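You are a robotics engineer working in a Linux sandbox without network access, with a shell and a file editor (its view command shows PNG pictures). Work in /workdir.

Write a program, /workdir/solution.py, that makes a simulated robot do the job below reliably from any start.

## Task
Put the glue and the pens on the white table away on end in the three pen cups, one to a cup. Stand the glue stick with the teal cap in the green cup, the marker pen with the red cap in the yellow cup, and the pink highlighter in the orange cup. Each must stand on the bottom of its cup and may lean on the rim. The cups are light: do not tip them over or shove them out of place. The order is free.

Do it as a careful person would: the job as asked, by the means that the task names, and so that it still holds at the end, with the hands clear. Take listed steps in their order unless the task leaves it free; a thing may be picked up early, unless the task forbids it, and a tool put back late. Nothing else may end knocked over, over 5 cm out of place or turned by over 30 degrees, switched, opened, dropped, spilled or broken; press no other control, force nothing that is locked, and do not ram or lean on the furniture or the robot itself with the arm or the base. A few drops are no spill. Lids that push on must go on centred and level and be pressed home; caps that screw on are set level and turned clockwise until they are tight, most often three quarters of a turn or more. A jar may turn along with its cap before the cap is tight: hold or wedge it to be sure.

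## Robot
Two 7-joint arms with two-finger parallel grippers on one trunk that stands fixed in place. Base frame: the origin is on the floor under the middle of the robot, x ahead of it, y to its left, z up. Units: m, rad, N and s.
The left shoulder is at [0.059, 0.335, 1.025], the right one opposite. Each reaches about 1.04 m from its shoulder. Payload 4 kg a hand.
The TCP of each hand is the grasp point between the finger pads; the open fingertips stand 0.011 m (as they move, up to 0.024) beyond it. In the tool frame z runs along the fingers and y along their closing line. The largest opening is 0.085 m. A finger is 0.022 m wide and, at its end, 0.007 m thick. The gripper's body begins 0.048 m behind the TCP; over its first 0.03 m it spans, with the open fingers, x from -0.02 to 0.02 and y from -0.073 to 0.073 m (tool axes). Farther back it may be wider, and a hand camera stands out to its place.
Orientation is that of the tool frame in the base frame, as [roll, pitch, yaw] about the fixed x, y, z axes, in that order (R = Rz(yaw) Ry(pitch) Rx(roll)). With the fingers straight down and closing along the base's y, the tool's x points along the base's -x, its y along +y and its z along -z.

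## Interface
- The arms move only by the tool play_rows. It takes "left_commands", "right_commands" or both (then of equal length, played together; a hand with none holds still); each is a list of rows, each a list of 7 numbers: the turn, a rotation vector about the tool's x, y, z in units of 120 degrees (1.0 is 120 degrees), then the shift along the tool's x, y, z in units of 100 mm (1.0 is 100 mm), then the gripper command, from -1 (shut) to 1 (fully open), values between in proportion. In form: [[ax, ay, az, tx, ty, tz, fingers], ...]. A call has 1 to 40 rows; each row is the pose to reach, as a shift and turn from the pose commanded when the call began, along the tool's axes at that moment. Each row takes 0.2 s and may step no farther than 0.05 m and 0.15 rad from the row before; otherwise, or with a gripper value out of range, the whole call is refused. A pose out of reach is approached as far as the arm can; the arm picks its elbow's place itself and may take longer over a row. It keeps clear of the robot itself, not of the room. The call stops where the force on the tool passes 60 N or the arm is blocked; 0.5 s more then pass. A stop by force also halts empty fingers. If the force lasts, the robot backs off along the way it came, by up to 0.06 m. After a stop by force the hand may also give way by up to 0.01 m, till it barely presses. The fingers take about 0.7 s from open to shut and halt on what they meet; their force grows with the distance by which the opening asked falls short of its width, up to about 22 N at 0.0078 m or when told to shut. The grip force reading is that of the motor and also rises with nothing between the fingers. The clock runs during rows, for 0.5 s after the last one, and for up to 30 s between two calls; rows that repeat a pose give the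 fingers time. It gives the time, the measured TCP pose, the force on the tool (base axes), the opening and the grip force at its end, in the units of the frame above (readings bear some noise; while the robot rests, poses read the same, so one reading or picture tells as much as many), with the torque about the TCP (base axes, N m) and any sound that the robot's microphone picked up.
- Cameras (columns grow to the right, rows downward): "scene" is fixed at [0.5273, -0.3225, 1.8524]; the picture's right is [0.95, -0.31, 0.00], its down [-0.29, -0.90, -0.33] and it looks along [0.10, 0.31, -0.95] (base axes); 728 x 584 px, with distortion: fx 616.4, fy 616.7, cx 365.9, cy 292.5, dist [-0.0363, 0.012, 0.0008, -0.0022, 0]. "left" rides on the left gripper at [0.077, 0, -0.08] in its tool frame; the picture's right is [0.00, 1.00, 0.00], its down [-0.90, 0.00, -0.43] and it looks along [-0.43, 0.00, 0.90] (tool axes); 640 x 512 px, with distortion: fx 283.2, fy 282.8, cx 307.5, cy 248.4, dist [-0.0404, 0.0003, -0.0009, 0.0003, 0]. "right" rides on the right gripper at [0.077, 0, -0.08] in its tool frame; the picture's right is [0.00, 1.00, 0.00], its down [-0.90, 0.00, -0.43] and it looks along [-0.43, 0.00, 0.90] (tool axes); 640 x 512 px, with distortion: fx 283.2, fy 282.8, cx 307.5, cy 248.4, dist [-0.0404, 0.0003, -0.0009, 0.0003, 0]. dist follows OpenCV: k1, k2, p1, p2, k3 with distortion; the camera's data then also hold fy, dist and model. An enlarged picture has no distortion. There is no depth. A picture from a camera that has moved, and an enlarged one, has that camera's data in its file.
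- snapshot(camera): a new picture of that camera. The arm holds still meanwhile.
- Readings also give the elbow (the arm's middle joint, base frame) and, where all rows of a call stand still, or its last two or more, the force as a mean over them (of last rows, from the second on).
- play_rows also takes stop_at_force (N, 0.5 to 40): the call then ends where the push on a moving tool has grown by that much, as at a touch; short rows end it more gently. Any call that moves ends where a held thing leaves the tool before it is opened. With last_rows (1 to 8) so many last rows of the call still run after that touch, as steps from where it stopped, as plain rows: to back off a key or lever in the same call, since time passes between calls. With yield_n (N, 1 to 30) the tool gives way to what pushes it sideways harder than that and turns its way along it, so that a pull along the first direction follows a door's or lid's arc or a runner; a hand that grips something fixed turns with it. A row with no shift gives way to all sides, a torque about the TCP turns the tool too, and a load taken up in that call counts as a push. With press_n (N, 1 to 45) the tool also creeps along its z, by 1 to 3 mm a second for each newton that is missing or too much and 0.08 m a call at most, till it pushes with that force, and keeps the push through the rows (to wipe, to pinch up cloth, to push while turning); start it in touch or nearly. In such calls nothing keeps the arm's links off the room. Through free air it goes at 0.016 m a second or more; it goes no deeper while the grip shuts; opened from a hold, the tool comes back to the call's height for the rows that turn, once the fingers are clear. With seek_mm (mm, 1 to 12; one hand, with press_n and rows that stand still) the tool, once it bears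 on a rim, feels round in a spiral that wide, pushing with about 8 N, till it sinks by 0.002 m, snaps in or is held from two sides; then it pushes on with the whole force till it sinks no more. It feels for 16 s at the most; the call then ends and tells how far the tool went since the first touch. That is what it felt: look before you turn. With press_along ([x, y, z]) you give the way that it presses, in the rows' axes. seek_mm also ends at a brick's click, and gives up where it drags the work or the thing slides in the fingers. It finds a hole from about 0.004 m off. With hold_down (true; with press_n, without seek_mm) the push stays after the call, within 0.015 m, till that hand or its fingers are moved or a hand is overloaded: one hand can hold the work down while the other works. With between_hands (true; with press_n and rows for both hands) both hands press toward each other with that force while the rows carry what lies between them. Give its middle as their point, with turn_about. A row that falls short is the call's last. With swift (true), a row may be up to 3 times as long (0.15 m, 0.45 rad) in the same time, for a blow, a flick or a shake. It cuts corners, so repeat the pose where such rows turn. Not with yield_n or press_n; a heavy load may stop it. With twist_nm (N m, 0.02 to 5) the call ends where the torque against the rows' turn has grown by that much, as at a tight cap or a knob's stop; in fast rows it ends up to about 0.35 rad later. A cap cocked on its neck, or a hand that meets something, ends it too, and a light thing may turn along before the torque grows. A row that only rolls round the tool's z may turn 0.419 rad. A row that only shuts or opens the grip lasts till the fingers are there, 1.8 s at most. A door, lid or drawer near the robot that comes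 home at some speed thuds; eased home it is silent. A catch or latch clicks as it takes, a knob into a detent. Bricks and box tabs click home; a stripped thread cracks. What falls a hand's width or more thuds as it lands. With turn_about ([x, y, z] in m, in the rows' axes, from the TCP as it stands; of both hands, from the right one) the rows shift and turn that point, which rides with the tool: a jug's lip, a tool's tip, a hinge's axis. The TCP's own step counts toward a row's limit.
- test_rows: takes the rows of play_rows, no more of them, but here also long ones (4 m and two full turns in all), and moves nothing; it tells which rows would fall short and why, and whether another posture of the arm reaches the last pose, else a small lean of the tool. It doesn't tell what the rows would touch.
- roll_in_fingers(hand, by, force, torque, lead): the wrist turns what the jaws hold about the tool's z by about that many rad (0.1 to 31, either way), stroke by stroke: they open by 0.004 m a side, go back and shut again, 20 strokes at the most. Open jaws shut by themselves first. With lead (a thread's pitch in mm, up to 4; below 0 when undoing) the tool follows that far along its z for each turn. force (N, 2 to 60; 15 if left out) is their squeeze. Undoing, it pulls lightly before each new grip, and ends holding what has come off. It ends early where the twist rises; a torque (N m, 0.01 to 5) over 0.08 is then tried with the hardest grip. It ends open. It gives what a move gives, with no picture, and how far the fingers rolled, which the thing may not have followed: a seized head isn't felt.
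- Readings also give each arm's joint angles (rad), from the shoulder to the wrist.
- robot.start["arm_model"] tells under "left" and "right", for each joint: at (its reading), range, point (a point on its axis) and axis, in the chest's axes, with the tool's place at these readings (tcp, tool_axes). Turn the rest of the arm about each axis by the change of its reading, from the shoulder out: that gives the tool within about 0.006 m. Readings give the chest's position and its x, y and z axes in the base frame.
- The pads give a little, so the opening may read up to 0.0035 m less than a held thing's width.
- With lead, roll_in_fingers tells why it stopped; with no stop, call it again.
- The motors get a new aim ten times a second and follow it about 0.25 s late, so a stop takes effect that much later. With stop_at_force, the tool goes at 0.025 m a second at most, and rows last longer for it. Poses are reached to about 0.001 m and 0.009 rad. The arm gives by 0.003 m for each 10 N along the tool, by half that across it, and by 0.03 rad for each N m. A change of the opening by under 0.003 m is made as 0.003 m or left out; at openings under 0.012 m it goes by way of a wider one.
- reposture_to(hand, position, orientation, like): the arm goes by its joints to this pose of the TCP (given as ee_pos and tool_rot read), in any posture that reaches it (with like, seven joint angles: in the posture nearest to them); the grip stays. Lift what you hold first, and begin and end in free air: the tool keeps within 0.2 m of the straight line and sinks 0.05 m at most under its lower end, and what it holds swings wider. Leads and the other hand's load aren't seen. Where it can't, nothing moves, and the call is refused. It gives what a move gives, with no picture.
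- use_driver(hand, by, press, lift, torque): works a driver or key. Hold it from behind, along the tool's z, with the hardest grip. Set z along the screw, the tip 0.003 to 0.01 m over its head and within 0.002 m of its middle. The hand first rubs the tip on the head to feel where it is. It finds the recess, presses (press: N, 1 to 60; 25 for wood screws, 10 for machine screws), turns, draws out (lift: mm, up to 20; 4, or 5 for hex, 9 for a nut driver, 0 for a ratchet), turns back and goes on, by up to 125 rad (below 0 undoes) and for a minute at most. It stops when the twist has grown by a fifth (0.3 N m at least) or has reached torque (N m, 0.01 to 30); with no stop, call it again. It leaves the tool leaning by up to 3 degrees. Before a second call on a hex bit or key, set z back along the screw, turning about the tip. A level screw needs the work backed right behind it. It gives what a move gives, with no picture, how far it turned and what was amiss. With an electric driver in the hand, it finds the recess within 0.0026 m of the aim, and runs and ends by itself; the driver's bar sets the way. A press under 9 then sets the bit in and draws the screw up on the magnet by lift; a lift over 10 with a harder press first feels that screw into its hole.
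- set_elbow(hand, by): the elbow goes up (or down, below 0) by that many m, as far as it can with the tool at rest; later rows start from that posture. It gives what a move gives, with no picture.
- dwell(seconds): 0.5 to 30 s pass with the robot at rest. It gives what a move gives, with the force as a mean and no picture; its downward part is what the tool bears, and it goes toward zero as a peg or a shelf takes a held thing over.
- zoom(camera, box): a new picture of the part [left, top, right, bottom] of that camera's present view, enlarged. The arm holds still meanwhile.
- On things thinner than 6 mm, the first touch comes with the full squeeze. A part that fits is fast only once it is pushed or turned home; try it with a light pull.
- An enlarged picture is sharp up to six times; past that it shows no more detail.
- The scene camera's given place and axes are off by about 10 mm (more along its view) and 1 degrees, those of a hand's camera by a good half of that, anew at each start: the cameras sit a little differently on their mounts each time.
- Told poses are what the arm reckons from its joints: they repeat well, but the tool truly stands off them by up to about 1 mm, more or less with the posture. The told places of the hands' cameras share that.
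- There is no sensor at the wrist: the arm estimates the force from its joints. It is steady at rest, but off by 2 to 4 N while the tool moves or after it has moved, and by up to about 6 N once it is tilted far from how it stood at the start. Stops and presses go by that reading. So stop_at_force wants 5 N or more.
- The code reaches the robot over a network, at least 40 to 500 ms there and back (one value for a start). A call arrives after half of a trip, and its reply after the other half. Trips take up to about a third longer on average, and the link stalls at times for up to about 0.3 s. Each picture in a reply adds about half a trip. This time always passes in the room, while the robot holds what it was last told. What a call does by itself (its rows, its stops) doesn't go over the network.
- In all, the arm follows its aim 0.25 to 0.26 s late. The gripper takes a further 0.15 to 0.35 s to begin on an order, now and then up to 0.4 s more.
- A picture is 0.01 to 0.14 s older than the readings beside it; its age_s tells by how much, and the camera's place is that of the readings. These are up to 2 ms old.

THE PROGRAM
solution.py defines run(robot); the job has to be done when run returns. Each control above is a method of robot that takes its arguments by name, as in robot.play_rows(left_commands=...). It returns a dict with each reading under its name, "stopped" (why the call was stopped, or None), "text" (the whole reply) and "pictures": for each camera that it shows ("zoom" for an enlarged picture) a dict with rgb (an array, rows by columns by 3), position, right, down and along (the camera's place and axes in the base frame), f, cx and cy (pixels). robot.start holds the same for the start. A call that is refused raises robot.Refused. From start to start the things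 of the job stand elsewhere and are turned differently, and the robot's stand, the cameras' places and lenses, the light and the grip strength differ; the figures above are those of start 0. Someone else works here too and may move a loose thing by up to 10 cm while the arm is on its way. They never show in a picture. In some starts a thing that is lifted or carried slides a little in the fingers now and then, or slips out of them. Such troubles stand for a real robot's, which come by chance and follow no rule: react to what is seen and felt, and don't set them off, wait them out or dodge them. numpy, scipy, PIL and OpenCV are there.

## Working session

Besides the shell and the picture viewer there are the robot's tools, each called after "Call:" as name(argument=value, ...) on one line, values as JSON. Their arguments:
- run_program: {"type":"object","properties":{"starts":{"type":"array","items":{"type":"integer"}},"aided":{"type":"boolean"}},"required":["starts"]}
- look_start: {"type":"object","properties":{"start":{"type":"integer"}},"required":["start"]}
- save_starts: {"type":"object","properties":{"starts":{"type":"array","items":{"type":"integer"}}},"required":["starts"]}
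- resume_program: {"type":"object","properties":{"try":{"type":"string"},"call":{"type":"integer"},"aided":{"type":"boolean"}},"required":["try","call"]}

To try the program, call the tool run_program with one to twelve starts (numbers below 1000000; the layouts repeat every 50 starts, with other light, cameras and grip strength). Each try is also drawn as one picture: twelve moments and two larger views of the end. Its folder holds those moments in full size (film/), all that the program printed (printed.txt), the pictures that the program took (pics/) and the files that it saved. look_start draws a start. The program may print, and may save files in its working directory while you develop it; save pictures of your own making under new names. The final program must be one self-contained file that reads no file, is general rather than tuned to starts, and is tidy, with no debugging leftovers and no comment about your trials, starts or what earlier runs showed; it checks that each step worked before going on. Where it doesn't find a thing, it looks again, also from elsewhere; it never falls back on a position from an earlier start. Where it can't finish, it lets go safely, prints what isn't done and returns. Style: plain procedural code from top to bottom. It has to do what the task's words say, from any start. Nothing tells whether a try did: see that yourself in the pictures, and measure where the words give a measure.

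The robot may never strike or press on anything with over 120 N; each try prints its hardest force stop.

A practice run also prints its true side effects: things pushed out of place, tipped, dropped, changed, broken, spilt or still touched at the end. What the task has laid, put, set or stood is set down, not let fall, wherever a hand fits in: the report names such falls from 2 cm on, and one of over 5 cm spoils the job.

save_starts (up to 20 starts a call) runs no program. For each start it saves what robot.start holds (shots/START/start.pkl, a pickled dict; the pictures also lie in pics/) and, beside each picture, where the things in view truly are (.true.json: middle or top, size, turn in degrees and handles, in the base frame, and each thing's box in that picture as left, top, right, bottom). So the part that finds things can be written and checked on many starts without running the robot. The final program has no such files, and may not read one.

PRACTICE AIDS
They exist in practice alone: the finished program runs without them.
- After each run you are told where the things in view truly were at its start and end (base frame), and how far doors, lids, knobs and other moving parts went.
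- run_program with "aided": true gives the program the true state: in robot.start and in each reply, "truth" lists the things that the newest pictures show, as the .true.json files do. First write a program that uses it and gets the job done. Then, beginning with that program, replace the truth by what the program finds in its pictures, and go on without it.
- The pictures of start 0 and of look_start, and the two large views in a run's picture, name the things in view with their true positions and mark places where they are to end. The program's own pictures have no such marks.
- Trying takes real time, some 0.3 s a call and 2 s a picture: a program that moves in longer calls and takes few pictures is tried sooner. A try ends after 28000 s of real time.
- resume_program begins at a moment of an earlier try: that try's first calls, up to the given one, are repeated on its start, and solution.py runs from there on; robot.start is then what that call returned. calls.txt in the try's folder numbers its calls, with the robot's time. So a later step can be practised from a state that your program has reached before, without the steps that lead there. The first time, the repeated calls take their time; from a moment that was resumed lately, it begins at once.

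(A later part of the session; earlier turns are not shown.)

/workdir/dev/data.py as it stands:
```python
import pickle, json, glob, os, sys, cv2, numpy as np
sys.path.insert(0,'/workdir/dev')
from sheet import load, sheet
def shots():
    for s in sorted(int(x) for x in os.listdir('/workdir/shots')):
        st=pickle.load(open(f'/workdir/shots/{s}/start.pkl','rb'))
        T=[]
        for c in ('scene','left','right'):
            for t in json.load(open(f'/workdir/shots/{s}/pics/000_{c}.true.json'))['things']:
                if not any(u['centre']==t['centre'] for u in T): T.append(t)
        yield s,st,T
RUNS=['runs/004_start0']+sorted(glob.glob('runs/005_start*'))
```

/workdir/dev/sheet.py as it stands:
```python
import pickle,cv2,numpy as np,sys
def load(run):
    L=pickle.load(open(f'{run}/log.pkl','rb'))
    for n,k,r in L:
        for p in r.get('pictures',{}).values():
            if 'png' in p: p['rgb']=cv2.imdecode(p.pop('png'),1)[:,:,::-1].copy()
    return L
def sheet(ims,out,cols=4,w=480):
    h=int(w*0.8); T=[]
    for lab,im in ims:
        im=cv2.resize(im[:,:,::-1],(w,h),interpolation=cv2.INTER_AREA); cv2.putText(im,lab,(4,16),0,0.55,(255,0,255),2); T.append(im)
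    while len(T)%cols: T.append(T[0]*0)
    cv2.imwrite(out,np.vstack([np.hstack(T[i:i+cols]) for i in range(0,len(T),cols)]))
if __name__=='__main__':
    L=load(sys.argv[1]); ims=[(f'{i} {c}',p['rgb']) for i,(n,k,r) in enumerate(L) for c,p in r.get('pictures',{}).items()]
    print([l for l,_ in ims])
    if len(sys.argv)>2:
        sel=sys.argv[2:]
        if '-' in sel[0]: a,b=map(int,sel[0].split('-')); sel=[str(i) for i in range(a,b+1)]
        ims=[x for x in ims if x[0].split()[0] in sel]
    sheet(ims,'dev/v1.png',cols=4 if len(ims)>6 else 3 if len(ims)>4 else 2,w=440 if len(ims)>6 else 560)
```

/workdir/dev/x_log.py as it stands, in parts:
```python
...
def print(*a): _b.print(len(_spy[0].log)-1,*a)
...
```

Call:
run_program(starts=[1,7], aided=true)

```text
start 1: the program ran to its end; ended at 541 s after 230 calls; force stops 0; side effects: none; picture: runs/006_start1/film.png
truly, at the start (base frame, m): glue stick middle [0.729, -0.039, 0.818], turned -4.0 degrees; pen cup middle [0.75, 0.425, 0.815], turned -6.0 degrees; marker pen middle [0.804, -0.084, 0.779], turned 1.0 degrees; pen cup middle [0.824, 0.124, 0.815], turned -2.0 degrees; highlighter middle [0.684, -0.425, 0.778], turned 146.0 degrees; pen cup middle [0.766, -0.312, 0.815], turned -16.0 degrees
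truly, at the end (base frame, m): glue stick middle [0.75, 0.426, 0.822], turned -112.0 degrees; pen cup middle [0.75, 0.425, 0.815], turned -6.0 degrees; marker pen middle [0.829, 0.126, 0.842], turned -51.0 degrees; pen cup middle [0.83, 0.125, 0.815], turned 0.0 degrees; highlighter middle [0.767, -0.313, 0.835], turned -80.0 degrees; pen cup middle [0.766, -0.312, 0.815], turned -16.0 degrees
truly, parts that move: second filament printer home button slides from 0 (shut) to 3 (open) mm: -0 at the start, -0 to -0 on the way, -0 at the end; second filament printer heat button slides from 0 (shut) to 3 (open) mm: -0 at the start, -0 to -0 on the way, -0 at the end; second filament printer feed button slides from 0 (shut) to 3 (open) mm: -0 at the start, -0 to -0 on the way, -0 at the end; second filament printer print button slides from 0 (shut) to 3 (open) mm: -0 at the start, -0 to -0 on the way, -0 at the end; second filament printer stop button slides from 0 (shut) to 3 (open) mm: -0 at the start, -0 to -0 on the way, -0 at the end; second filament printer first levelling wheel turns from -90 (shut) to 90 (open) degrees: 0 at the start, 0 to 0 on the way, 0 at the end; second filament printer file button slides from 0 (shut) to 3 (open) mm: -0 at the start, -0 to -0 on the way, -0 at the end; second filament printer second levelling wheel turns from -90 (shut) to 90 (open) degrees: 0 at the start, 0 to 0 on the way, 0 at the end
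18 > glue left cup 0.7 e-1 p70 s-1 a340 
28   [play_rows stopped: stopped in row 13 (left hand): the held thing left the tool; the comma]
28 The glue stick slipped out of the fingers.
33 > glue left cup 1.0 e-1 p45 s1 a0 
43   [play_rows stopped: stopped in row 24 (left hand): the held thing left the tool; the comma]
43 The glue stick slipped out of the fingers.
49 > mark left cup 3.1 e1 p35 s1 a0 
56   [play_rows stopped: stopped in row 5 (left hand): the held thing left the tool; the comman]
56 The marker pen slipped out of the fingers.
62 > mark left cup 1.3 e1 p45 s1 a0 
72   [play_rows stopped: stopped in row 31 (left hand): the held thing left the tool; the comma]
72 The marker pen slipped out of the fingers.
88 > high right cup 1.3 e-1 p45 s1 a0 
95   [play_rows stopped: stopped in row 4 (right hand): the held thing left the tool; the comma]
95 The highlighter slipped out of the fingers.
101 > high right cup 1.3 e1 p45 s1 a0 
108   [play_rows stopped: stopped in row 5 (right hand): the held thing left the tool; the comma]
108 The highlighter slipped out of the fingers.
114 > high right cup 1.6 e1 p35 s1 a0 
136 > glue left RELAY 9.9 e-1 p0 s1 a0 
146   [play_rows stopped: stopped in row 16 (left hand): the held thing left the tool; the comma]
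146 The glue stick slipped out of the fingers.
152 > glue left cup 1.7 e-1 p35 s1 a0 
159   [play_rows stopped: stopped in row 5 (left hand): the held thing left the tool; the comman]
159 The glue stick slipped out of the fingers.
165 > glue left cup 1.8 e-1 p55 s1 a0 
175   [play_rows stopped: stopped in row 9 (left hand): the held thing left the tool; the comman]
175 The glue stick slipped out of the fingers.
181 > glue left cup 0.2 e-1 p80 s-1 a20 
183 The glue stick needs another grip than planned.
189 > glue left cup 2.9 e-1 p25 s1 a0 
196   [play_rows stopped: stopped in row 5 (left hand): the held thing left the tool; the comman]
196 The glue stick slipped out of the fingers.
202 > glue left cup 0.2 e-1 p80 s-1 a0 
204 The glue stick needs another grip than planned.
210 > glue left cup 3.9 e-1 p35 s1 a0 
230 The glue stick stands in the green cup.
230 The marker pen stands in the yellow cup.
230 The highlighter stands in the orange cup.

start 7: the program ran to its end; ended at 186 s after 83 calls; force stops 0; side effects: none; picture: runs/006_start7/film.png
truly, at the start (base frame, m): glue stick middle [0.709, 0.32, 0.818], turned 52.0 degrees; pen cup middle [0.722, 0.411, 0.815], turned 156.0 degrees; marker pen middle [0.659, -0.025, 0.779], turned 110.0 degrees; pen cup middle [0.794, -0.008, 0.815], turned 50.0 degrees; highlighter middle [0.788, -0.436, 0.778], turned -99.0 degrees; pen cup middle [0.753, -0.279, 0.815], turned 67.0 degrees
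truly, at the end (base frame, m): glue stick middle [0.722, 0.415, 0.822], turned 46.0 degrees; pen cup middle [0.722, 0.411, 0.815], turned 156.0 degrees; marker pen middle [0.792, -0.008, 0.842], turned -39.0 degrees; pen cup middle [0.794, -0.008, 0.815], turned 50.0 degrees; highlighter middle [0.753, -0.279, 0.835], turned -61.0 degrees; pen cup middle [0.753, -0.279, 0.815], turned 67.0 degrees
truly, parts that move: second filament printer home button slides from 0 (shut) to 3 (open) mm: -0 at the start, -0 to -0 on the way, -0 at the end; second filament printer heat button slides from 0 (shut) to 3 (open) mm: -0 at the start, -0 to -0 on the way, -0 at the end; second filament printer feed button slides from 0 (shut) to 3 (open) mm: -0 at the start, -0 to -0 on the way, -0 at the end; second filament printer first levelling wheel turns from -90 (shut) to 90 (open) degrees: 0 at the start, 0 to 0 on the way, 0 at the end; second filament printer print button slides from 0 (shut) to 3 (open) mm: -0 at the start, -0 to -0 on the way, -0 at the end; second filament printer stop button slides from 0 (shut) to 3 (open) mm: -0 at the start, -0 to -0 on the way, -0 at the end; second filament printer second levelling wheel turns from -90 (shut) to 90 (open) degrees: 0 at the start, 0 to 0 on the way, 0 at the end; second filament printer file button slides from 0 (shut) to 3 (open) mm: -0 at the start, -0 to -0 on the way, -0 at the end
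18 > glue left cup 0.1 e-1 p80 s-1 a40 
40 > mark right cup 1.1 e1 p45 s1 a0 
62 > high right cup 7.4 e-1 p45 s1 a-20 
83 The glue stick stands in the green cup.
83 The marker pen stands in the yellow cup.
83 The highlighter stands in the orange cup.
```

View /workdir/runs/006_start1/film.png

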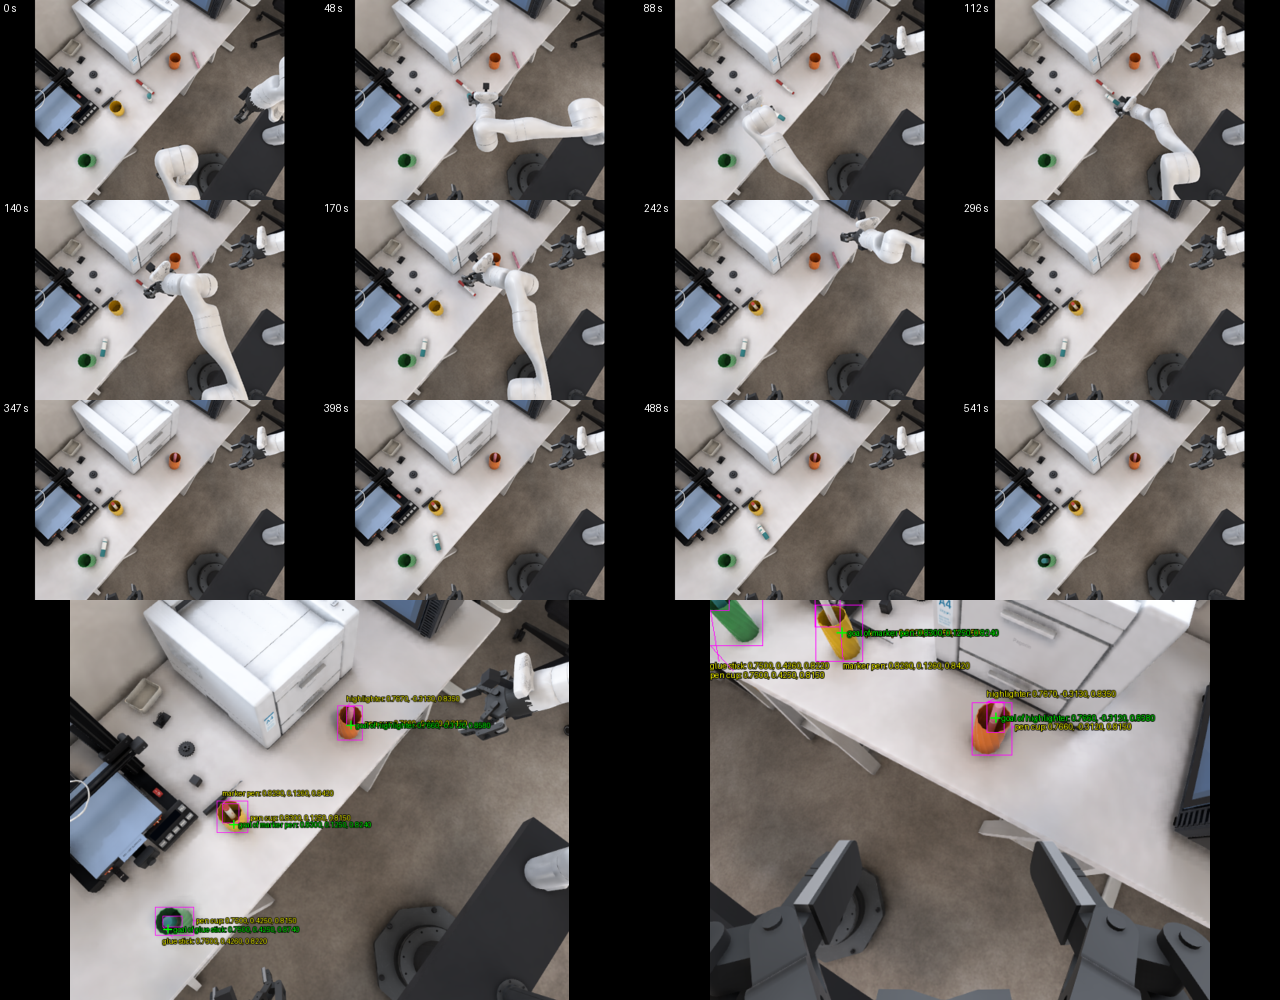

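```bash
cd /workdir && cat dev/mc0.txt && cat > dev/trace.py <<'EOF'
from data import *
np.set_printoptions(precision=3,suppress=True,linewidth=190)
run=sys.argv[1]; L=load(run); N=pickle.load(open(run+'/notes.pkl','rb'))
a,b=(int(x) for x in sys.argv[2:4]) if len(sys.argv)>2 else (0,9999)
for i,(n,k,r) in enumerate(L):
    if not a<=i<=b: continue
    h=k.get('hand') or ('left' if 'left_commands' in k else 'right' if 'right_commands' in k else k.get('camera'))
    s='%d %s %s'%(i,n[:6],h)
    if h+'_ee_pos' in r if h else 0: s+=' t%.0f %s w%.4f g%.0f F%s %s'%(r['time_s'],np.array(r[h+'_ee_pos']),r[h+'_gripper_width'],r[h+'_grip_force'],np.round(r[h+'_force']),(r['stopped'] or '')[:150])
    if n=='snapshot': s+=' '+' '.join('%s%s/%s/%s'%(t['name'][:4],t['centre'],t['yaw'],t['tilt']) for t in r.get('truth') or [] if t['name'] in ('glue stick','marker pen','highlighter'))
    print(s)
    for j,w,d in N:
        if j==i and w=='seen_hold': print('      hold',d['hold'][0],'seen',None if d['seen'] is None else (d['seen'][0],d['seen'][1]))
        if j==i and w=='lower': print('      lower',d['d'],d['ok'])
        if j==i and w=='observe': print('      obs',{k[:4]:(v[0][:2],round(float(np.degrees(np.arctan2(v[1][1],v[1][0])))) if v[1][2]<.5 else 'up') for k,v in d['pose'].items() if k in d['on'] and 'cup' not in k},[c[0] for c in d['on'] if 'cup' in c],d['in'] or '')
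EOF
python dev/trace.py runs/006_start1 18 60; python - <<'EOF'
import sys; sys.path.insert(0,'dev')
from data import *
L=load('runs/006_start1'); print(L[28][2]['text'][:900])
EOF
```

```text
19 highlighter none (array([ 0.84, -0.24,  0.78]), array([ 0.72, -0.69,  0.  ])) depth 0.212 gap 0.002 {'orange cup': array([ 0.78, -0.27])}
5 glue stick none (array([0.8 , 0.33, 0.78]), array([ 0., -1.,  0.])) depth 0.226 gap 0.021 {}
10 glue stick none (array([0.8 , 0.41, 0.78]), array([ 0.12, -0.99,  0.  ])) depth 0.226 gap 0.017 {'green cup': array([0.73, 0.34])}
8 marker pen none (array([0.74, 0.02, 0.78]), array([ 0.15, -0.99,  0.  ])) depth 0.110 gap 0.005 {'yellow cup': array([0.78, 0.04])}
17 glue stick none (array([0.87, 0.23, 0.78]), array([0.02, 1.  , 0.  ])) depth 0.239 gap 0.008 {}
17 glue stick none (array([0.78, 0.07, 0.78]), array([-0.99,  0.13,  0.  ])) depth 0.150 gap 0.007 {'green cup': array([0.72, 0.13])}
3 glue stick none (array([0.76, 0.29, 0.78]), array([-1.  , -0.04,  0.  ])) depth 0.134 gap 0.001 {'green cup': array([0.71, 0.24])}
13 glue stick none (array([0.75, 0.54, 0.78]), array([-1.  , -0.09,  0.  ])) depth 0.176 gap 0.005 {'green cup': array([0.72, 0.49])}
8 marker pen none (array([ 0.81, -0.  ,  0.78]), array([ 1.  , -0.01,  0.  ])) depth 0.181 gap 0.002 {'yellow cup': array([0.78, 0.04])}
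6 highlighter none (array([ 0.75, -0.31,  0.78]), array([-0.73,  0.68,  0.  ])) depth 0.125 gap 0.013 {'orange cup': array([ 0.77, -0.24])}
[(('glue stick', 'direct'), 62), (('glue stick', 'none'), 6), (('glue stick', 'relay'), 12), (('highlighter', 'direct'), 65), (('highlighter', 'none'), 2), (('highlighter', 'relay'), 13), (('marker pen', 'direct'), 72), (('marker pen', 'none'), 2), (('marker pen', 'relay'), 6)]
18 test_r left
19 play_r left t76 [ 0.724 -0.038  0.961] w0.0604 g0 F[-2.  0.  2.] 
20 snapsh left glue[0.729, -0.039, 0.818]/-4.0/0 mark[0.804, -0.084, 0.779]/1.0/0 high[0.684, -0.425, 0.778]/146.0/0
      obs {'glue': (array([ 0.731, -0.04 ]), 'up'), 'mark': (array([ 0.805, -0.085]), 0)} ['y', 'o'] 
21 play_r left t78 [ 0.726 -0.038  0.9  ] w0.0604 g0 F[-0.  2.  1.] 
22 snapsh left glue[0.729, -0.039, 0.818]/-4.0/0 mark[0.804, -0.084, 0.779]/1.0/0 high[0.684, -0.425, 0.778]/146.0/0
      obs {'glue': (array([ 0.731, -0.04 ]), 'up'), 'mark': (array([ 0.805, -0.085]), 0)} ['y', 'o'] 
23 play_r left t80 [ 0.725 -0.038  0.876] w0.0604 g0 F[-1.  0.  1.] 
24 play_r left t83 [ 0.725 -0.038  0.876] w0.0249 g39 F[-0.  0.  1.] 
25 play_r left t84 [ 0.725 -0.038  0.995] w0.0249 g39 F[-1. -0. -1.] 
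26 snapsh left glue[0.728, -0.039, 0.937]/-4.0/0 mark[0.804, -0.084, 0.779]/1.0/0 high[0.684, -0.425, 0.778]/146.0/0
      obs {'mark': (array([ 0.805, -0.085]), 0)} ['y', 'o'] 
      hold [-0.031  0.     0.101] seen (array([-0.03 ,  0.   ,  0.097]), array([-0.37 ,  0.   ,  0.929]))
27 test_r left
28 play_r left t88 [0.734 0.14  0.998] w0.0000 g32 F[ 0.  1. -1.] stopped in row 13 (left hand): the held thing left the tool; the commanded pose is now the measured one
29 play_r left t90 [0.7   0.149 1.12 ] w0.0851 g0 F[-1.  0.  1.] 
30 repost left t94 [0.5  0.36 1.12] w0.0851 g0 F[-1.  2.  1.] 
31 snapsh scene glue[0.718, -0.05, 0.783]/93.0/90 mark[0.804, -0.084, 0.779]/1.0/0 high[0.684, -0.425, 0.778]/146.0/0
      obs {'mark': (array([ 0.805, -0.085]), 0), 'high': (array([ 0.682, -0.426]), 146), 'glue': (array([ 0.719, -0.05 ]), -176)} ['y', 'g', 'o'] 
32 repost left t104 [ 0.664 -0.054  1.12 ] w0.0851 g0 F[-3.  2.  1.] 
33 test_r left
34 play_r left t106 [ 0.663 -0.055  0.96 ] w0.0492 g0 F[-0.  2.  1.] 
35 snapsh left glue[0.718, -0.05, 0.783]/93.0/90 mark[0.804, -0.084, 0.779]/1.0/0 high[0.684, -0.425, 0.778]/146.0/0
      obs {'mark': (array([ 0.805, -0.085]), 0), 'glue': (array([ 0.719, -0.05 ]), -177)} ['y', 'o'] 
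36 play_r left t109 [ 0.664 -0.052  0.822] w0.0492 g0 F[-3.  1.  1.] 
37 snapsh left glue[0.718, -0.05, 0.783]/93.0/90 mark[0.804, -0.084, 0.779]/1.0/0 high[0.684, -0.425, 0.778]/146.0/0
      obs {'mark': (array([ 0.805, -0.085]), 0), 'glue': (array([ 0.72, -0.05]), -177)} [] 
38 play_r left t112 [ 0.663 -0.052  0.796] w0.0492 g0 F[-2.  1.  2.] 
39 play_r left t114 [ 0.664 -0.052  0.797] w0.0249 g39 F[-2.  1.  2.] 
40 play_r left t115 [ 0.664 -0.053  0.917] w0.0249 g38 F[-1.  0. -0.] 
41 snapsh left glue[0.718, -0.05, 0.903]/92.0/90 mark[0.804, -0.084, 0.779]/1.0/0 high[0.684, -0.425, 0.778]/146.0/0
      obs {'mark': (array([ 0.805, -0.085]), 0)} ['y', 'o'] 
      hold [ 0.064 -0.     0.084] seen (array([ 0.066, -0.   ,  0.083]), array([ 0.717, -0.   ,  0.697]))
42 test_r left
43 play_r left t122 [0.729 0.296 0.986] w0.0000 g31 F[-1.  0.  0.] stopped in row 24 (left hand): the held thing left the tool; the commanded pose is now the measured one
44 play_r left t124 [0.728 0.296 1.097] w0.0000 g31 F[ 1.  1. -1.] 
45 play_r left t125 [0.713 0.302 1.119] w0.0851 g0 F[-1.  0.  1.] 
46 repost left t131 [0.5   0.36  1.119] w0.0851 g0 F[-1.  1.  1.] 
47 snapsh scene glue[0.74, 0.327, 0.783]/-146.0/90 mark[0.804, -0.084, 0.779]/1.0/0 high[0.684, -0.425, 0.778]/146.0/0
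      obs {'mark': (array([ 0.805, -0.085]), 0), 'high': (array([ 0.682, -0.426]), 146), 'glue': (array([0.742, 0.325]), 122)} ['y', 'g', 'o'] 
48 repost left t140 [ 0.686 -0.037  1.12 ] w0.0851 g0 F[-1.  1.  0.] 
49 test_r left
50 play_r left t142 [ 0.756 -0.086  0.961] w0.0409 g0 F[-2.  2.  2.] 
51 snapsh left glue[0.74, 0.327, 0.783]/-146.0/90 mark[0.804, -0.084, 0.779]/1.0/0 high[0.684, -0.425, 0.778]/146.0/0
      obs {'mark': (array([ 0.805, -0.085]), 0)} ['y', 'o'] 
52 play_r left t145 [ 0.755 -0.086  0.823] w0.0409 g0 F[-1.  2.  0.] 
53 snapsh left glue[0.74, 0.327, 0.783]/-146.0/90 mark[0.804, -0.084, 0.779]/1.0/0 high[0.684, -0.425, 0.778]/146.0/0
      obs {'mark': (array([ 0.805, -0.084]), 0)} [] 
54 play_r left t147 [ 0.755 -0.084  0.797] w0.0409 g0 F[-1.  1.  2.] 
55 play_r left t149 [ 0.755 -0.084  0.797] w0.0167 g39 F[-1.  1.  2.] 
56 play_r left t151 [ 0.751 -0.084  0.916] w0.0000 g24 F[-2. -1.  2.] stopped in row 5 (left hand): the held thing left the tool; the commanded pose is now the measured one
57 play_r left t153 [ 0.75  -0.084  1.026] w0.0000 g24 F[-1.  5.  1.] 
58 play_r left t154 [ 0.685 -0.035  1.12 ] w0.0851 g0 F[-1.  2.  2.] 
59 repost left t161 [0.501 0.36  1.12 ] w0.0851 g0 F[-0.  1.  0.] 
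60 snapsh scene glue[0.74, 0.327, 0.783]/-146.0/90 mark[0.79, -0.085, 0.779]/-2.0/18 high[0.684, -0.425, 0.778]/146.0/0
      obs {'high': (array([ 0.682, -0.426]), 146), 'glue': (array([0.742, 0.325]), 122), 'mark': (array([ 0.79 , -0.085]), -3)} ['y', 'g', 'o'] 
time_s: 88.3
left_ee_pos: [0.7343, 0.1403, 0.9983]
left_tool_rot: [3.138, -0.354, -0.333]
left_force: [0.0, 1.0, -1.3]
left_moment: [-0.06, -0.17, -0.06]
left_gripper_width: 0.0
left_grip_force: 31.5
left_joint angles: [0.232, 0.74, -0.063, 0.984, 0.021, 1.065, 0.056]
left_elbow: [0.3368, 0.2701, 1.3358]
right_ee_pos: [0.5005, -0.36, 1.1206]
right_tool_rot: [-3.136, -0.697, 0.496]
right_force: [1.0, 1.5, 0.0]
right_moment: [-0.07, -0.07, 0.05]
right_gripper_width: 0.0851
right_grip_force: 0.0
right_joint angles: [-0.478, -0.016, -0.033, 1.869, -0.689, 0.962, 1.253]
right_elbow: [0.0512, -0.3321, 1.4459]
left joints allow a turn about the tool's z of: [3.316, -3.491]
chest position: [-0.0001, 0.0002, 1.0248]
chest axes: [[1.0, -0.0001, 0.0], [0.0001, 1.0, -0.0001], [0.0, 0.0001, 1.0]]
heard: thud
stopped in row 13 (left hand): the held thing left the tool; the commanded pose is now the me
```

```bash
cd /workdir && cat dev/build.sh && cat dev/p_head.py dev/p_plan.py
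```

```text
cd /workdir; cat dev/p_head.py dev/p_plan.py dev/p_see.py dev/p_move.py dev/p_main.py $1 > solution.py; python -m py_compile solution.py && wc -l solution.py
"""Stands the glue stick, the marker pen and the highlighter in their pen cups."""
import cv2
import numpy as np
from scipy.optimize import least_squares
from scipy.spatial.transform import Rotation
from scipy.stats import theilslopes

HANDS = ("left", "right")
CAMERAS = ("scene",) + HANDS
JOBS = {"glue stick": "green cup", "marker pen": "yellow cup", "highlighter": "orange cup"}
CUPS = tuple(JOBS.values())
UP = np.array([0.0, 0.0, 1.0])

# The table: its height, the free strip in front of the printers, and the corner that the computer takes up.
TABLE = 0.77
FREE_DEPTH = 0.26
COMPUTER_DEPTH, COMPUTER_SIDE = 0.135, -0.665
HOVER_HEIGHT, FREE_HEIGHT = 0.96, 1.12

# The things. A shape lists the coloured parts, each as rings: (place along the axis, radius, share that can show).
CUP_HEIGHT, CUP_RADIUS, CUP_FLOOR = 0.09, 0.033, 0.004
RIM = TABLE + CUP_HEIGHT
LENGTH = {"glue stick": 0.097, "marker pen": 0.135, "highlighter": 0.122, **dict.fromkeys(CUPS, CUP_HEIGHT)}
RADIUS = {"glue stick": 0.0124, "marker pen": 0.0085, "highlighter": 0.008}
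GRIP_DEPTH = {"glue stick": 0.017, "marker pen": 0.040, "highlighter": 0.035}
SHAPE = {"glue stick": [[(0.011, 0.0116, 0.5), (0.046, 0.0124, 1), (0.0493, 0.0103, 1)],
                        [(-0.0313, 0.012, 0.15), (-0.0288, 0.012, 0.15)]],
         "marker pen": [[(0.0208, 0.0092, 0.5), (0.063, 0.0092, 1), (0.0672, 0.0075, 1)],
                        [(-0.0675, 0.0082, 1), (-0.06, 0.0082, 0.5)]],
         "highlighter": [[(-0.0527, 0.0083, 0.5), (0.015, 0.0083, 0.5)],
                         [(0.019, 0.0088, 0.5), (0.0575, 0.0088, 1), (0.061, 0.0064, 1)]],
         **dict.fromkeys(CUPS, [[(-CUP_HEIGHT / 2, CUP_RADIUS, 1), (CUP_HEIGHT / 2, CUP_RADIUS, 1)]])}
# Hue from and to (degrees), saturation from and to.
COLOUR = {"green cup": (110, 150, 0.28, 1), "yellow cup": (35, 52, 0.45, 1), "orange cup": (12, 29, 0.45, 1),
          "glue stick": (168, 194, 0.22, 1), "marker pen": (-7, 10, 0.36, 1), "highlighter": (-35, -5, 0.17, 0.5)}
BORDER_INSET = 0.6

# The hands. A lookout of the left hand is (lean, heading, x, y, z); the right hand's is its mirror image.
FULL_OPENING = 0.085
PADS = np.array([0.0, 0.0, 0.015])
WRIST_BACK, WRIST_REACH = 0.31, 0.728
REST = (0.7, -0.5, 0.50, 0.36, 1.12)
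LOOKOUTS = ((0.55, -1.2, 0.66, 0.36, 1.06), (0.75, 0.9, 0.63, 0.05, 1.04))
SPARE_LOOKOUTS = ((0.6, 0.0, 0.66, 0.40, 1.06), (0.6, 0.0, 0.66, 0.12, 1.06))
MOST_TRIES = 12


# ---------------------------------------------------------------- geometry and kinematics

def unit(v):
    return v / np.maximum(np.linalg.norm(v, axis=-1, keepdims=True), 1e-9)


def turn(rotvec):
    return Rotation.from_rotvec(rotvec).as_matrix()


def turn_vector(matrix):
    return Rotation.from_matrix(matrix).as_rotvec()


def heading(angle):
    return np.stack([np.cos(angle), np.sin(angle), 0 * angle], -1)


def arm_chain(start, hand):
    model = start["arm_model"][hand]
    axes, origin = np.array(start["chest axes"]).T, np.array(start["chest position"])
    return {"at": np.array(model["at"]), "limit": np.array(model["range"]).T,
            "point": np.array(model["point"]) @ axes.T + origin, "axis": unit(np.array(model["axis"]) @ axes.T),
            "tcp": axes @ model["tcp"] + origin, "tool": axes @ np.array(model["tool_axes"]).T}


def forward(arm, joints):
    """Tool positions, tool axes and Jacobians for a batch of postures."""
    rot, shift, points, axes = np.tile(np.eye(3), (len(joints), 1, 1)), 0.0, [], []
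    for j in range(7):
        points.append(rot @ arm["point"][j] + shift)
        axes.append(rot @ arm["axis"][j])
        rot = rot @ turn(np.outer(joints[:, j] - arm["at"][j], arm["axis"][j]))
        shift = points[-1] - rot @ arm["point"][j]
    pos, points, axes = rot @ arm["tcp"] + shift, np.stack(points, 1), np.stack(axes, 1)
    return pos, rot @ arm["tool"], np.concatenate([np.cross(axes, pos[:, None] - points), 0.3 * axes], 2)


def inverse(arm, joints, pos, rot, steps):
    """Damped least squares from the given postures; also gives what is left of the error."""
    for _ in range(steps):
        p, r, jac = forward(arm, joints)
        error = np.hstack([pos - p, 0.3 * turn_vector(rot @ r.transpose(0, 2, 1))])
        step = (jac @ np.linalg.solve(jac.transpose(0, 2, 1) @ jac + 1e-4 * np.eye(6), error[..., None]))[..., 0]
        joints = joints + step * np.minimum(1, 0.5 / np.abs(step).max(1, keepdims=True).clip(1e-9))
    return joints, np.linalg.norm(error, axis=1)


def posture_cost(arm, joints, error):
    """Low for an elbow-up posture that is clear of the joint limits and of the straight wrist."""
    room = np.minimum(joints - arm["limit"][0], arm["limit"][1] - joints)
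    cost = 4 * (np.maximum(0, 1 - room / 0.45) ** 2).sum(1) + 3 * np.maximum(0, 1 - np.abs(joints[:, 5]) / 0.5) ** 2
    cost += 0.5 * joints[:, 2] ** 2 + 0.5 * (joints[:, 5] < 0)
    return np.where((room.min(1) < 0.04) | (error > 0.004) | (joints[:, 1] < -0.3), np.inf, cost)


def postures(arm, pos, rot):
    """Several postures for each pose: the pose's index, the joints and their cost."""
    seeds = np.array([[0, 0.9, j3, 1.1, j5, j6, 0] for j3 in (-0.5, 0, 0.5) for j5, j6 in ((0, 1), (-1.6, 1), (1.6, 1), (0, -1))])
    index = np.repeat(np.arange(len(pos)), len(seeds))
    joints, error = inverse(arm, np.tile(seeds, (len(pos), 1)), pos[index], rot[index], 25)
    joints = (joints + np.pi) % (2 * np.pi) - np.pi
    return index, joints, posture_cost(arm, joints, error)


def follow(arm, joints, pos, rot):
    """Follows a batch of paths; gives the last postures and the worst cost on the way."""
    worst = np.zeros(len(joints))
    for k in range(pos.shape[1]):
        joints, error = inverse(arm, joints, pos[:, k], rot[:, k], 3)
        worst = np.maximum(worst, posture_cost(arm, joints, error))
    return joints, worst


def blend(rot0, rot1, long_way, count):
    """Orientations between two batches: the tool's z swings straight over while the tool rolls about it."""
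    normal = np.cross(rot0[:, :, 2], rot1[:, :, 2])
    angle = np.arctan2(np.linalg.norm(normal, axis=1), (rot0[:, :, 2] * rot1[:, :, 2]).sum(1))
    swing = unit(normal) * angle[:, None]
    rest = (turn(swing) @ rot0).transpose(0, 2, 1) @ rot1
    roll = np.arctan2(rest[:, 1, 0], rest[:, 0, 0])
    roll = roll - long_way * 2 * np.pi * np.sign(roll)
    rots = [turn(t * swing) @ rot0 @ turn(np.outer(t * roll, UP)) for t in np.linspace(0, 1, count)]
    return np.stack(rots, 1), angle + np.abs(roll)


# ---------------------------------------------------------------- room around the hand

def fingertip(opening):
    """How far the fingertips stand beyond the TCP."""
    return np.sqrt(0.057 ** 2 - (opening / 2 - 0.0055) ** 2) - 0.033


def hand_balls(opening):
    """The hand as balls (x, y, z, radius) in the tool frame."""
    y, z = 500 * opening, 1000 * fingertip(opening)
    side = [(x, y + t, z - back, 0) for x in (-11, 0, 11) for t in (0, 7) for back in (0, 9, 18, 36)]
    side += [(0, y + 7, z - 13, 7), (0, y + 7, z - 26, 7), (-7, y + 7, z - 42, 8), (7, y + 7, z - 42, 8)]
    side += [(0, y + 24 + t * (38 - y), z - 45 - t * (z + 27), 11) for t in np.linspace(0, 1, 5)]
    side += [(-11, y / 2 + 10, -45, 10), (11, y / 2 + 10, -45, 10), (0, 20, -72, 25), (60, 26, -155, 25)]
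    body = [(0, 0, -back, 41) for back in range(115, 300, 30)] + [(0, 0, -310, 52)]
    body += [(-44, 0, -90, 22), (-44, 0, -112, 22), (82, 0, -100, 25), (52, 0, -118, 14), (60, 0, -155, 25)]
    return np.array(side + [(x, -y, z, r) for x, y, z, r in side] + body) / 1000


def item_balls(name, hold):
    """The held thing as balls in the tool frame."""
    foot, down = hold
    back = np.linspace(RADIUS[name], LENGTH[name] - RADIUS[name], 8)
    return np.column_stack([foot - np.outer(back, down), np.full(8, RADIUS[name])])


def carried(balls, pos, rot):
    return balls[:, :3] @ np.swapaxes(rot, -1, -2) + pos[..., None, :]


def table_depth(edge, points):
    """How far behind the table's front edge the points lie."""
    return points[..., 0] - edge[0] - edge[1] * points[..., 1]


def clearance(world, balls, pos, rot, skip):
    """Least gap between the balls and the loose things or the machines on the table."""
    points = carried(balls, pos, rot)
    depth = table_depth(world["edge"], points)
    gap = np.minimum(np.maximum(FREE_DEPTH - depth, points[..., 2] - TABLE - 0.32),
                     np.maximum(COMPUTER_DEPTH - depth, points[..., 1] - COMPUTER_SIDE))
    for name, cup in JOBS.items():
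        if cup in world["pose"] and cup not in skip:
            filled = name in world["done"]
            out = np.linalg.norm(points[..., :2] - world["pose"][cup][0][:2], axis=-1) - CUP_RADIUS
            over = points[..., 2] - (TABLE + CUP_FLOOR + LENGTH[name] if filled else RIM)
            out = out - 0.15 * filled * np.clip(points[..., 2] - RIM, 0, 0.05)
            gap = np.minimum(gap, np.hypot(np.maximum(out, 0), np.maximum(over, 0)) + np.minimum(np.maximum(out, over), 0))
        if name in world["pose"] and name not in skip:
            centre, axis = world["pose"][name]
            half = LENGTH[name] / 2 - RADIUS[name] / 2
            along = np.clip((points - centre) @ axis, -half, half)
            gap = np.minimum(gap, np.linalg.norm(points - centre - along[..., None] * axis, axis=-1) - RADIUS[name])
    return (gap - balls[:, 3]).min(-1)


def gap_cost(gap):
    return np.where(gap < 0.003, np.inf, 6 * np.maximum(0, 1 - gap / 0.025) ** 2)


def reach_cost(arm, pos, rot):
    """The cost of reaching a pose and rising straight up from it."""
    cost = 0
    for rise in (0, 0.12):
        spare = WRIST_REACH - np.linalg.norm(pos + rise * UP - WRIST_BACK * rot[..., 2] - arm["point"][1], axis=-1)
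        cost = cost + np.where(spare < 0, np.inf, 2 * np.maximum(0, 1 - spare / 0.03) ** 2)
    return cost


# ---------------------------------------------------------------- choosing how to take and set a thing

def upright(pose):
    return pose[1][2] > 0.5


def grasp(name, pose, style):
    """Tool pose, hold and opening for a style of grip.

    The hold is the thing's far end (its foot) and the way to that end, in the tool frame. Of the style, "end" tells which
    end is the foot, "depth" how far from the other end the fingers reach, "pitch" their angle from square across the thing
    to along it, and "side" whether the camera is on the foot's side. For an upright thing "angle" is the hand's heading;
    for a lying one it is the skew that the closing fingers take out by turning the thing.
    """
    centre, axis = pose
    tip, sin, cos = fingertip(2 * RADIUS[name]), np.sin(style["pitch"]), np.cos(style["pitch"])
    to_pad = style["depth"] - 0.022 * cos
    pivot = centre - style["end"] * axis * (LENGTH[name] / 2 - to_pad)
    if upright(pose):
        down, across, deep, opening = -UP, heading(style["angle"]), (tip - 0.007) * cos, 0.06
    else:
        down, across = turn(style["angle"] * UP) @ (style["end"] * axis), -UP
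        deep = tip * cos + 0.011 * sin - RADIUS[name] + 0.002
        opening = 2 * RADIUS[name] + 0.024 + 0.03 * abs(style["angle"])
    z, x = sin * down + cos * across, style["side"] * (cos * down - sin * across)
    rot = np.column_stack([x, np.cross(z, x), z])
    pos = pivot - (tip * sin - 0.011 * cos) * down - deep * across
    foot = pivot + (LENGTH[name] - to_pad) * down
    return pos, rot, (rot.T @ (foot - pos), rot.T @ down), opening


def grip_style(end, depth, pitch, side=1, angle=0):
    return {"end": end, "depth": depth, "pitch": np.radians(pitch), "side": side, "angle": np.radians(angle)}


def grip_styles(name, pose, for_cup):
    """All styles of grip for a thing, each with a cost for being awkward."""
    if upright(pose):
        return [(grip_style(-1, GRIP_DEPTH[name], pitch, side, angle), ((90 - pitch) / 30) ** 2)
                for pitch in (90, 80, 70, 60, 50) for side in (1, -1) for angle in range(0, 360, 20)]
    if for_cup:
        return [(grip_style(end, GRIP_DEPTH[name], pitch, 1, skew),
                 ((pitch - 45) / 18) ** 2 + abs(skew) / 4 + 2 * (name == "glue stick" and end > 0))
                for end in (1, -1) for pitch in (25, 35, 45, 55) for skew in range(-40, 41, 10)]
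    return [(grip_style(end, share * LENGTH[name], pitch, 1, skew), abs(share - 0.6) * 4 + abs(skew) / 8)
            for end in (1, -1) for share in (0.2, 0.4, 0.6, 0.8) for pitch in (0, 20, 35, 50) for skew in range(-48, 49, 12)]


def grasp_cost(world, hand, name, style):
    """The cost of the grip: for the reach, the room round the open hand, and the room for the thing to turn in."""
    pos, rot, hold, opening = grasp(name, world["pose"][name], style)
    cost = reach_cost(world["arm"][hand], pos, rot)
    if np.isfinite(cost):
        cost = cost + gap_cost(clearance(world, hand_balls(opening), pos, rot, (name,)))
    if np.isfinite(cost) and style["angle"] and not upright(world["pose"][name]):
        turning = [grasp(name, world["pose"][name], {**style, "angle": share * style["angle"]})[:2] for share in (0, 0.5, 1)]
        gaps = clearance(world, item_balls(name, hold), *map(np.array, zip(*turning)), (name,))
        cost = cost + gap_cost(gaps[1:].min() + max(0, 0.005 - gaps[0]))
    return cost


def tool_for(hold, goals):
    """Tool poses that bring the held thing to the goals: its foot, the way to its foot and the fingers' closing line."""
    own = np.column_stack([np.cross([0, 1, 0], hold[1]), [0, 1, 0], hold[1]])
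    rot = np.stack([np.cross(goals["side"], goals["down"]), goals["side"], goals["down"]], -1) @ own.T
    return goals["foot"] - rot @ hold[0], rot


def cup_goals(world, name):
    side = heading(np.radians(np.arange(0, 360, 12)))
    return {"foot": np.append(world["pose"][JOBS[name]][0][:2], TABLE + CUP_FLOOR), "down": -UP + 0 * side, "side": side,
            "cost": 0, "skip": (name, JOBS[name])}


def goal_costs(world, hand, name, hold, goals):
    pos, rot = tool_for(hold, goals)
    gap = clearance(world, hand_balls(2 * RADIUS[name] + 0.012), pos, rot, goals["skip"])
    return goals["cost"] + gap_cost(gap) + reach_cost(world["arm"][hand], pos, rot)


def table_goals(world, name):
    """Roomy spots on the table from where a hand can take the thing to its cup."""
    pose = world["pose"][name]
    depth, y, angle = (a.ravel() for a in np.meshgrid((0.07, 0.10, 0.13), np.arange(-0.45, 0.46, 0.05), np.radians(np.arange(0, 360, 30))))
    centre = np.column_stack([world["edge"][0] + world["edge"][1] * y + depth, y, pose[0][2] + 0 * y])
    down = -UP + 0 * centre if upright(pose) else heading(angle)
    side = heading(angle - np.pi / 2)
    goals, reverse = ({"foot": centre + way * LENGTH[name] / 2, "down": way, "side": sign * side, "cost": 0, "skip": (name,)}
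                      for sign, way in ((1, down), (-1, down if upright(pose) else -down)))
    hold = grasp(name, pose, grip_style(-1, GRIP_DEPTH[name], 80 if upright(pose) else 45))[2]
    cost = np.full(len(y), np.inf)
    for hand in HANDS:
        onward = np.minimum(*(goal_costs(world, hand, name, hold, g) for g in (goals, reverse)))
        cost = np.minimum(cost, onward + goal_costs(world, hand, name, hold, cup_goals(world, name)).min())
    pos, rot = tool_for(hold, goals)
    cost += gap_cost(clearance(world, item_balls(name, hold), pos, rot, (name,)) / 2 - 0.005)
    cost += 150 * np.maximum(0, 0.04 - depth + np.abs(down[:, 0]) * LENGTH[name] / 2)
    distance = np.linalg.norm(centre - pose[0], axis=1)
    cost += 12 * distance + np.where((distance < 0.04) & (np.abs(down @ pose[1]) > 0.9), np.inf, 0)
    best = np.argsort(cost)[:60]
    return {**goals, "cost": cost[best], **{key: goals[key][best] for key in ("foot", "down", "side")}}


def lifted(world, name, hold, pos, rot):
    """The path up from the table, drawing the thing back first if it lies close under the printers."""
    balls = item_balls(name, hold)
    back = max(0, (table_depth(world["edge"], carried(balls, pos, rot)) + balls[:, 3]).max() - FREE_DEPTH + 0.015)
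    return [(pos + [-back, 0, rise], rot) for rise in (0.006, RIM + 0.03 - TABLE)]


def carries(world, hand, name, hold, pos, rot, joints, goals):
    """Paths of the raised thing to above a goal and down onto it, as (cost, positions, orientations), the best first."""
    cost = goal_costs(world, hand, name, hold, goals)
    usable = np.tile(np.flatnonzero(np.isfinite(cost)), 2)
    if not len(usable):
        return []
    (end_pos, end_rot), cost = (a[usable] for a in tool_for(hold, goals)), cost[usable]
    rots, turned = blend(np.tile(rot, (len(cost), 1, 1)), end_rot, np.arange(len(cost)) >= len(cost) / 2, 16)
    path = pos + np.linspace(0, 1, 16)[:, None] * (end_pos - pos)[:, None]
    item = item_balls(name, hold)
    balls = np.vstack([hand_balls(2 * RADIUS[name]), item])
    path[..., 2] += RIM + 0.03 - (carried(balls, path, rots)[..., 2] - balls[:, 3]).min(-1)
    path[..., 2] += 0.05 * (clearance(world, balls, path, rots, (name,))[:, 1:].min(1) < 0.012)[:, None]
    cost = cost + gap_cost(clearance(world, balls, path, rots, (name,))[:, 1:].min(1)) + 0.3 * turned
    cost += 20 * np.maximum(0, 0.04 - table_depth(world["edge"], carried(item, path, rots).mean(-2)))[:, 3:].max(1)
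    path = np.concatenate([path, (path[:, -1:] + end_pos[:, None]) / 2, end_pos[:, None]], 1)
    rots = np.concatenate([rots, rots[:, -1:], rots[:, -1:]], 1)
    cost += follow(world["arm"][hand], np.tile(joints, (len(cost), 1)), path, rots)[1]
    return [(cost[i], path[i], rots[i]) for i in np.argsort(cost) if np.isfinite(cost[i])]


def plans_for(world, name, for_cup):
    """Ways to take the thing and to stand it in its cup, or else to move it to a handier spot; the best first."""
    plans, pose = [], world["pose"][name]
    goals = cup_goals(world, name) if for_cup else table_goals(world, name)
    for hand in HANDS:
        arm, picks = world["arm"][hand], []
        for style, cost in grip_styles(name, pose, for_cup):
            cost += grasp_cost(world, hand, name, style)
            if np.isfinite(cost):
                pos, rot, hold, _ = grasp(name, pose, style)
                picks.append((cost, goal_costs(world, hand, name, hold, goals).min(), style, pos, rot, hold))
        picks = sorted((p for p in picks if np.isfinite(p[1])), key=lambda p: p[0] + p[1])[:150]
        if not picks:
            continue
        index, joints, posture = postures(arm, np.array([p[3] for p in picks]), np.array([p[4] for p in picks]))
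        rank, tried = posture + np.array([p[0] + p[1] for p in picks])[index], set()
        for k in np.argsort(rank):
            kind = (index[k], joints[k, 5] > 0)
            if not np.isfinite(rank[k]) or len(tried) >= 14:
                break
            if kind in tried:
                continue
            tried.add(kind)
            cost, _, style, pos, rot, hold = picks[index[k]]
            raised = lifted(world, name, hold, pos, rot)[-1][0]
            above = follow(arm, joints[k][None], np.linspace(pos, raised, 3)[None], np.tile(rot, (1, 3, 1, 1)))[0][0]
            ways = carries(world, hand, name, hold, raised, rot, above, goals)
            if ways:
                plans.append({"cost": cost + posture[k] + ways[0][0], "name": name, "hand": hand, "style": style,
                              "joints": joints[k], "ways": ways, "goals": goals, "for cup": for_cup})
    return sorted(plans, key=lambda p: p["cost"])
```

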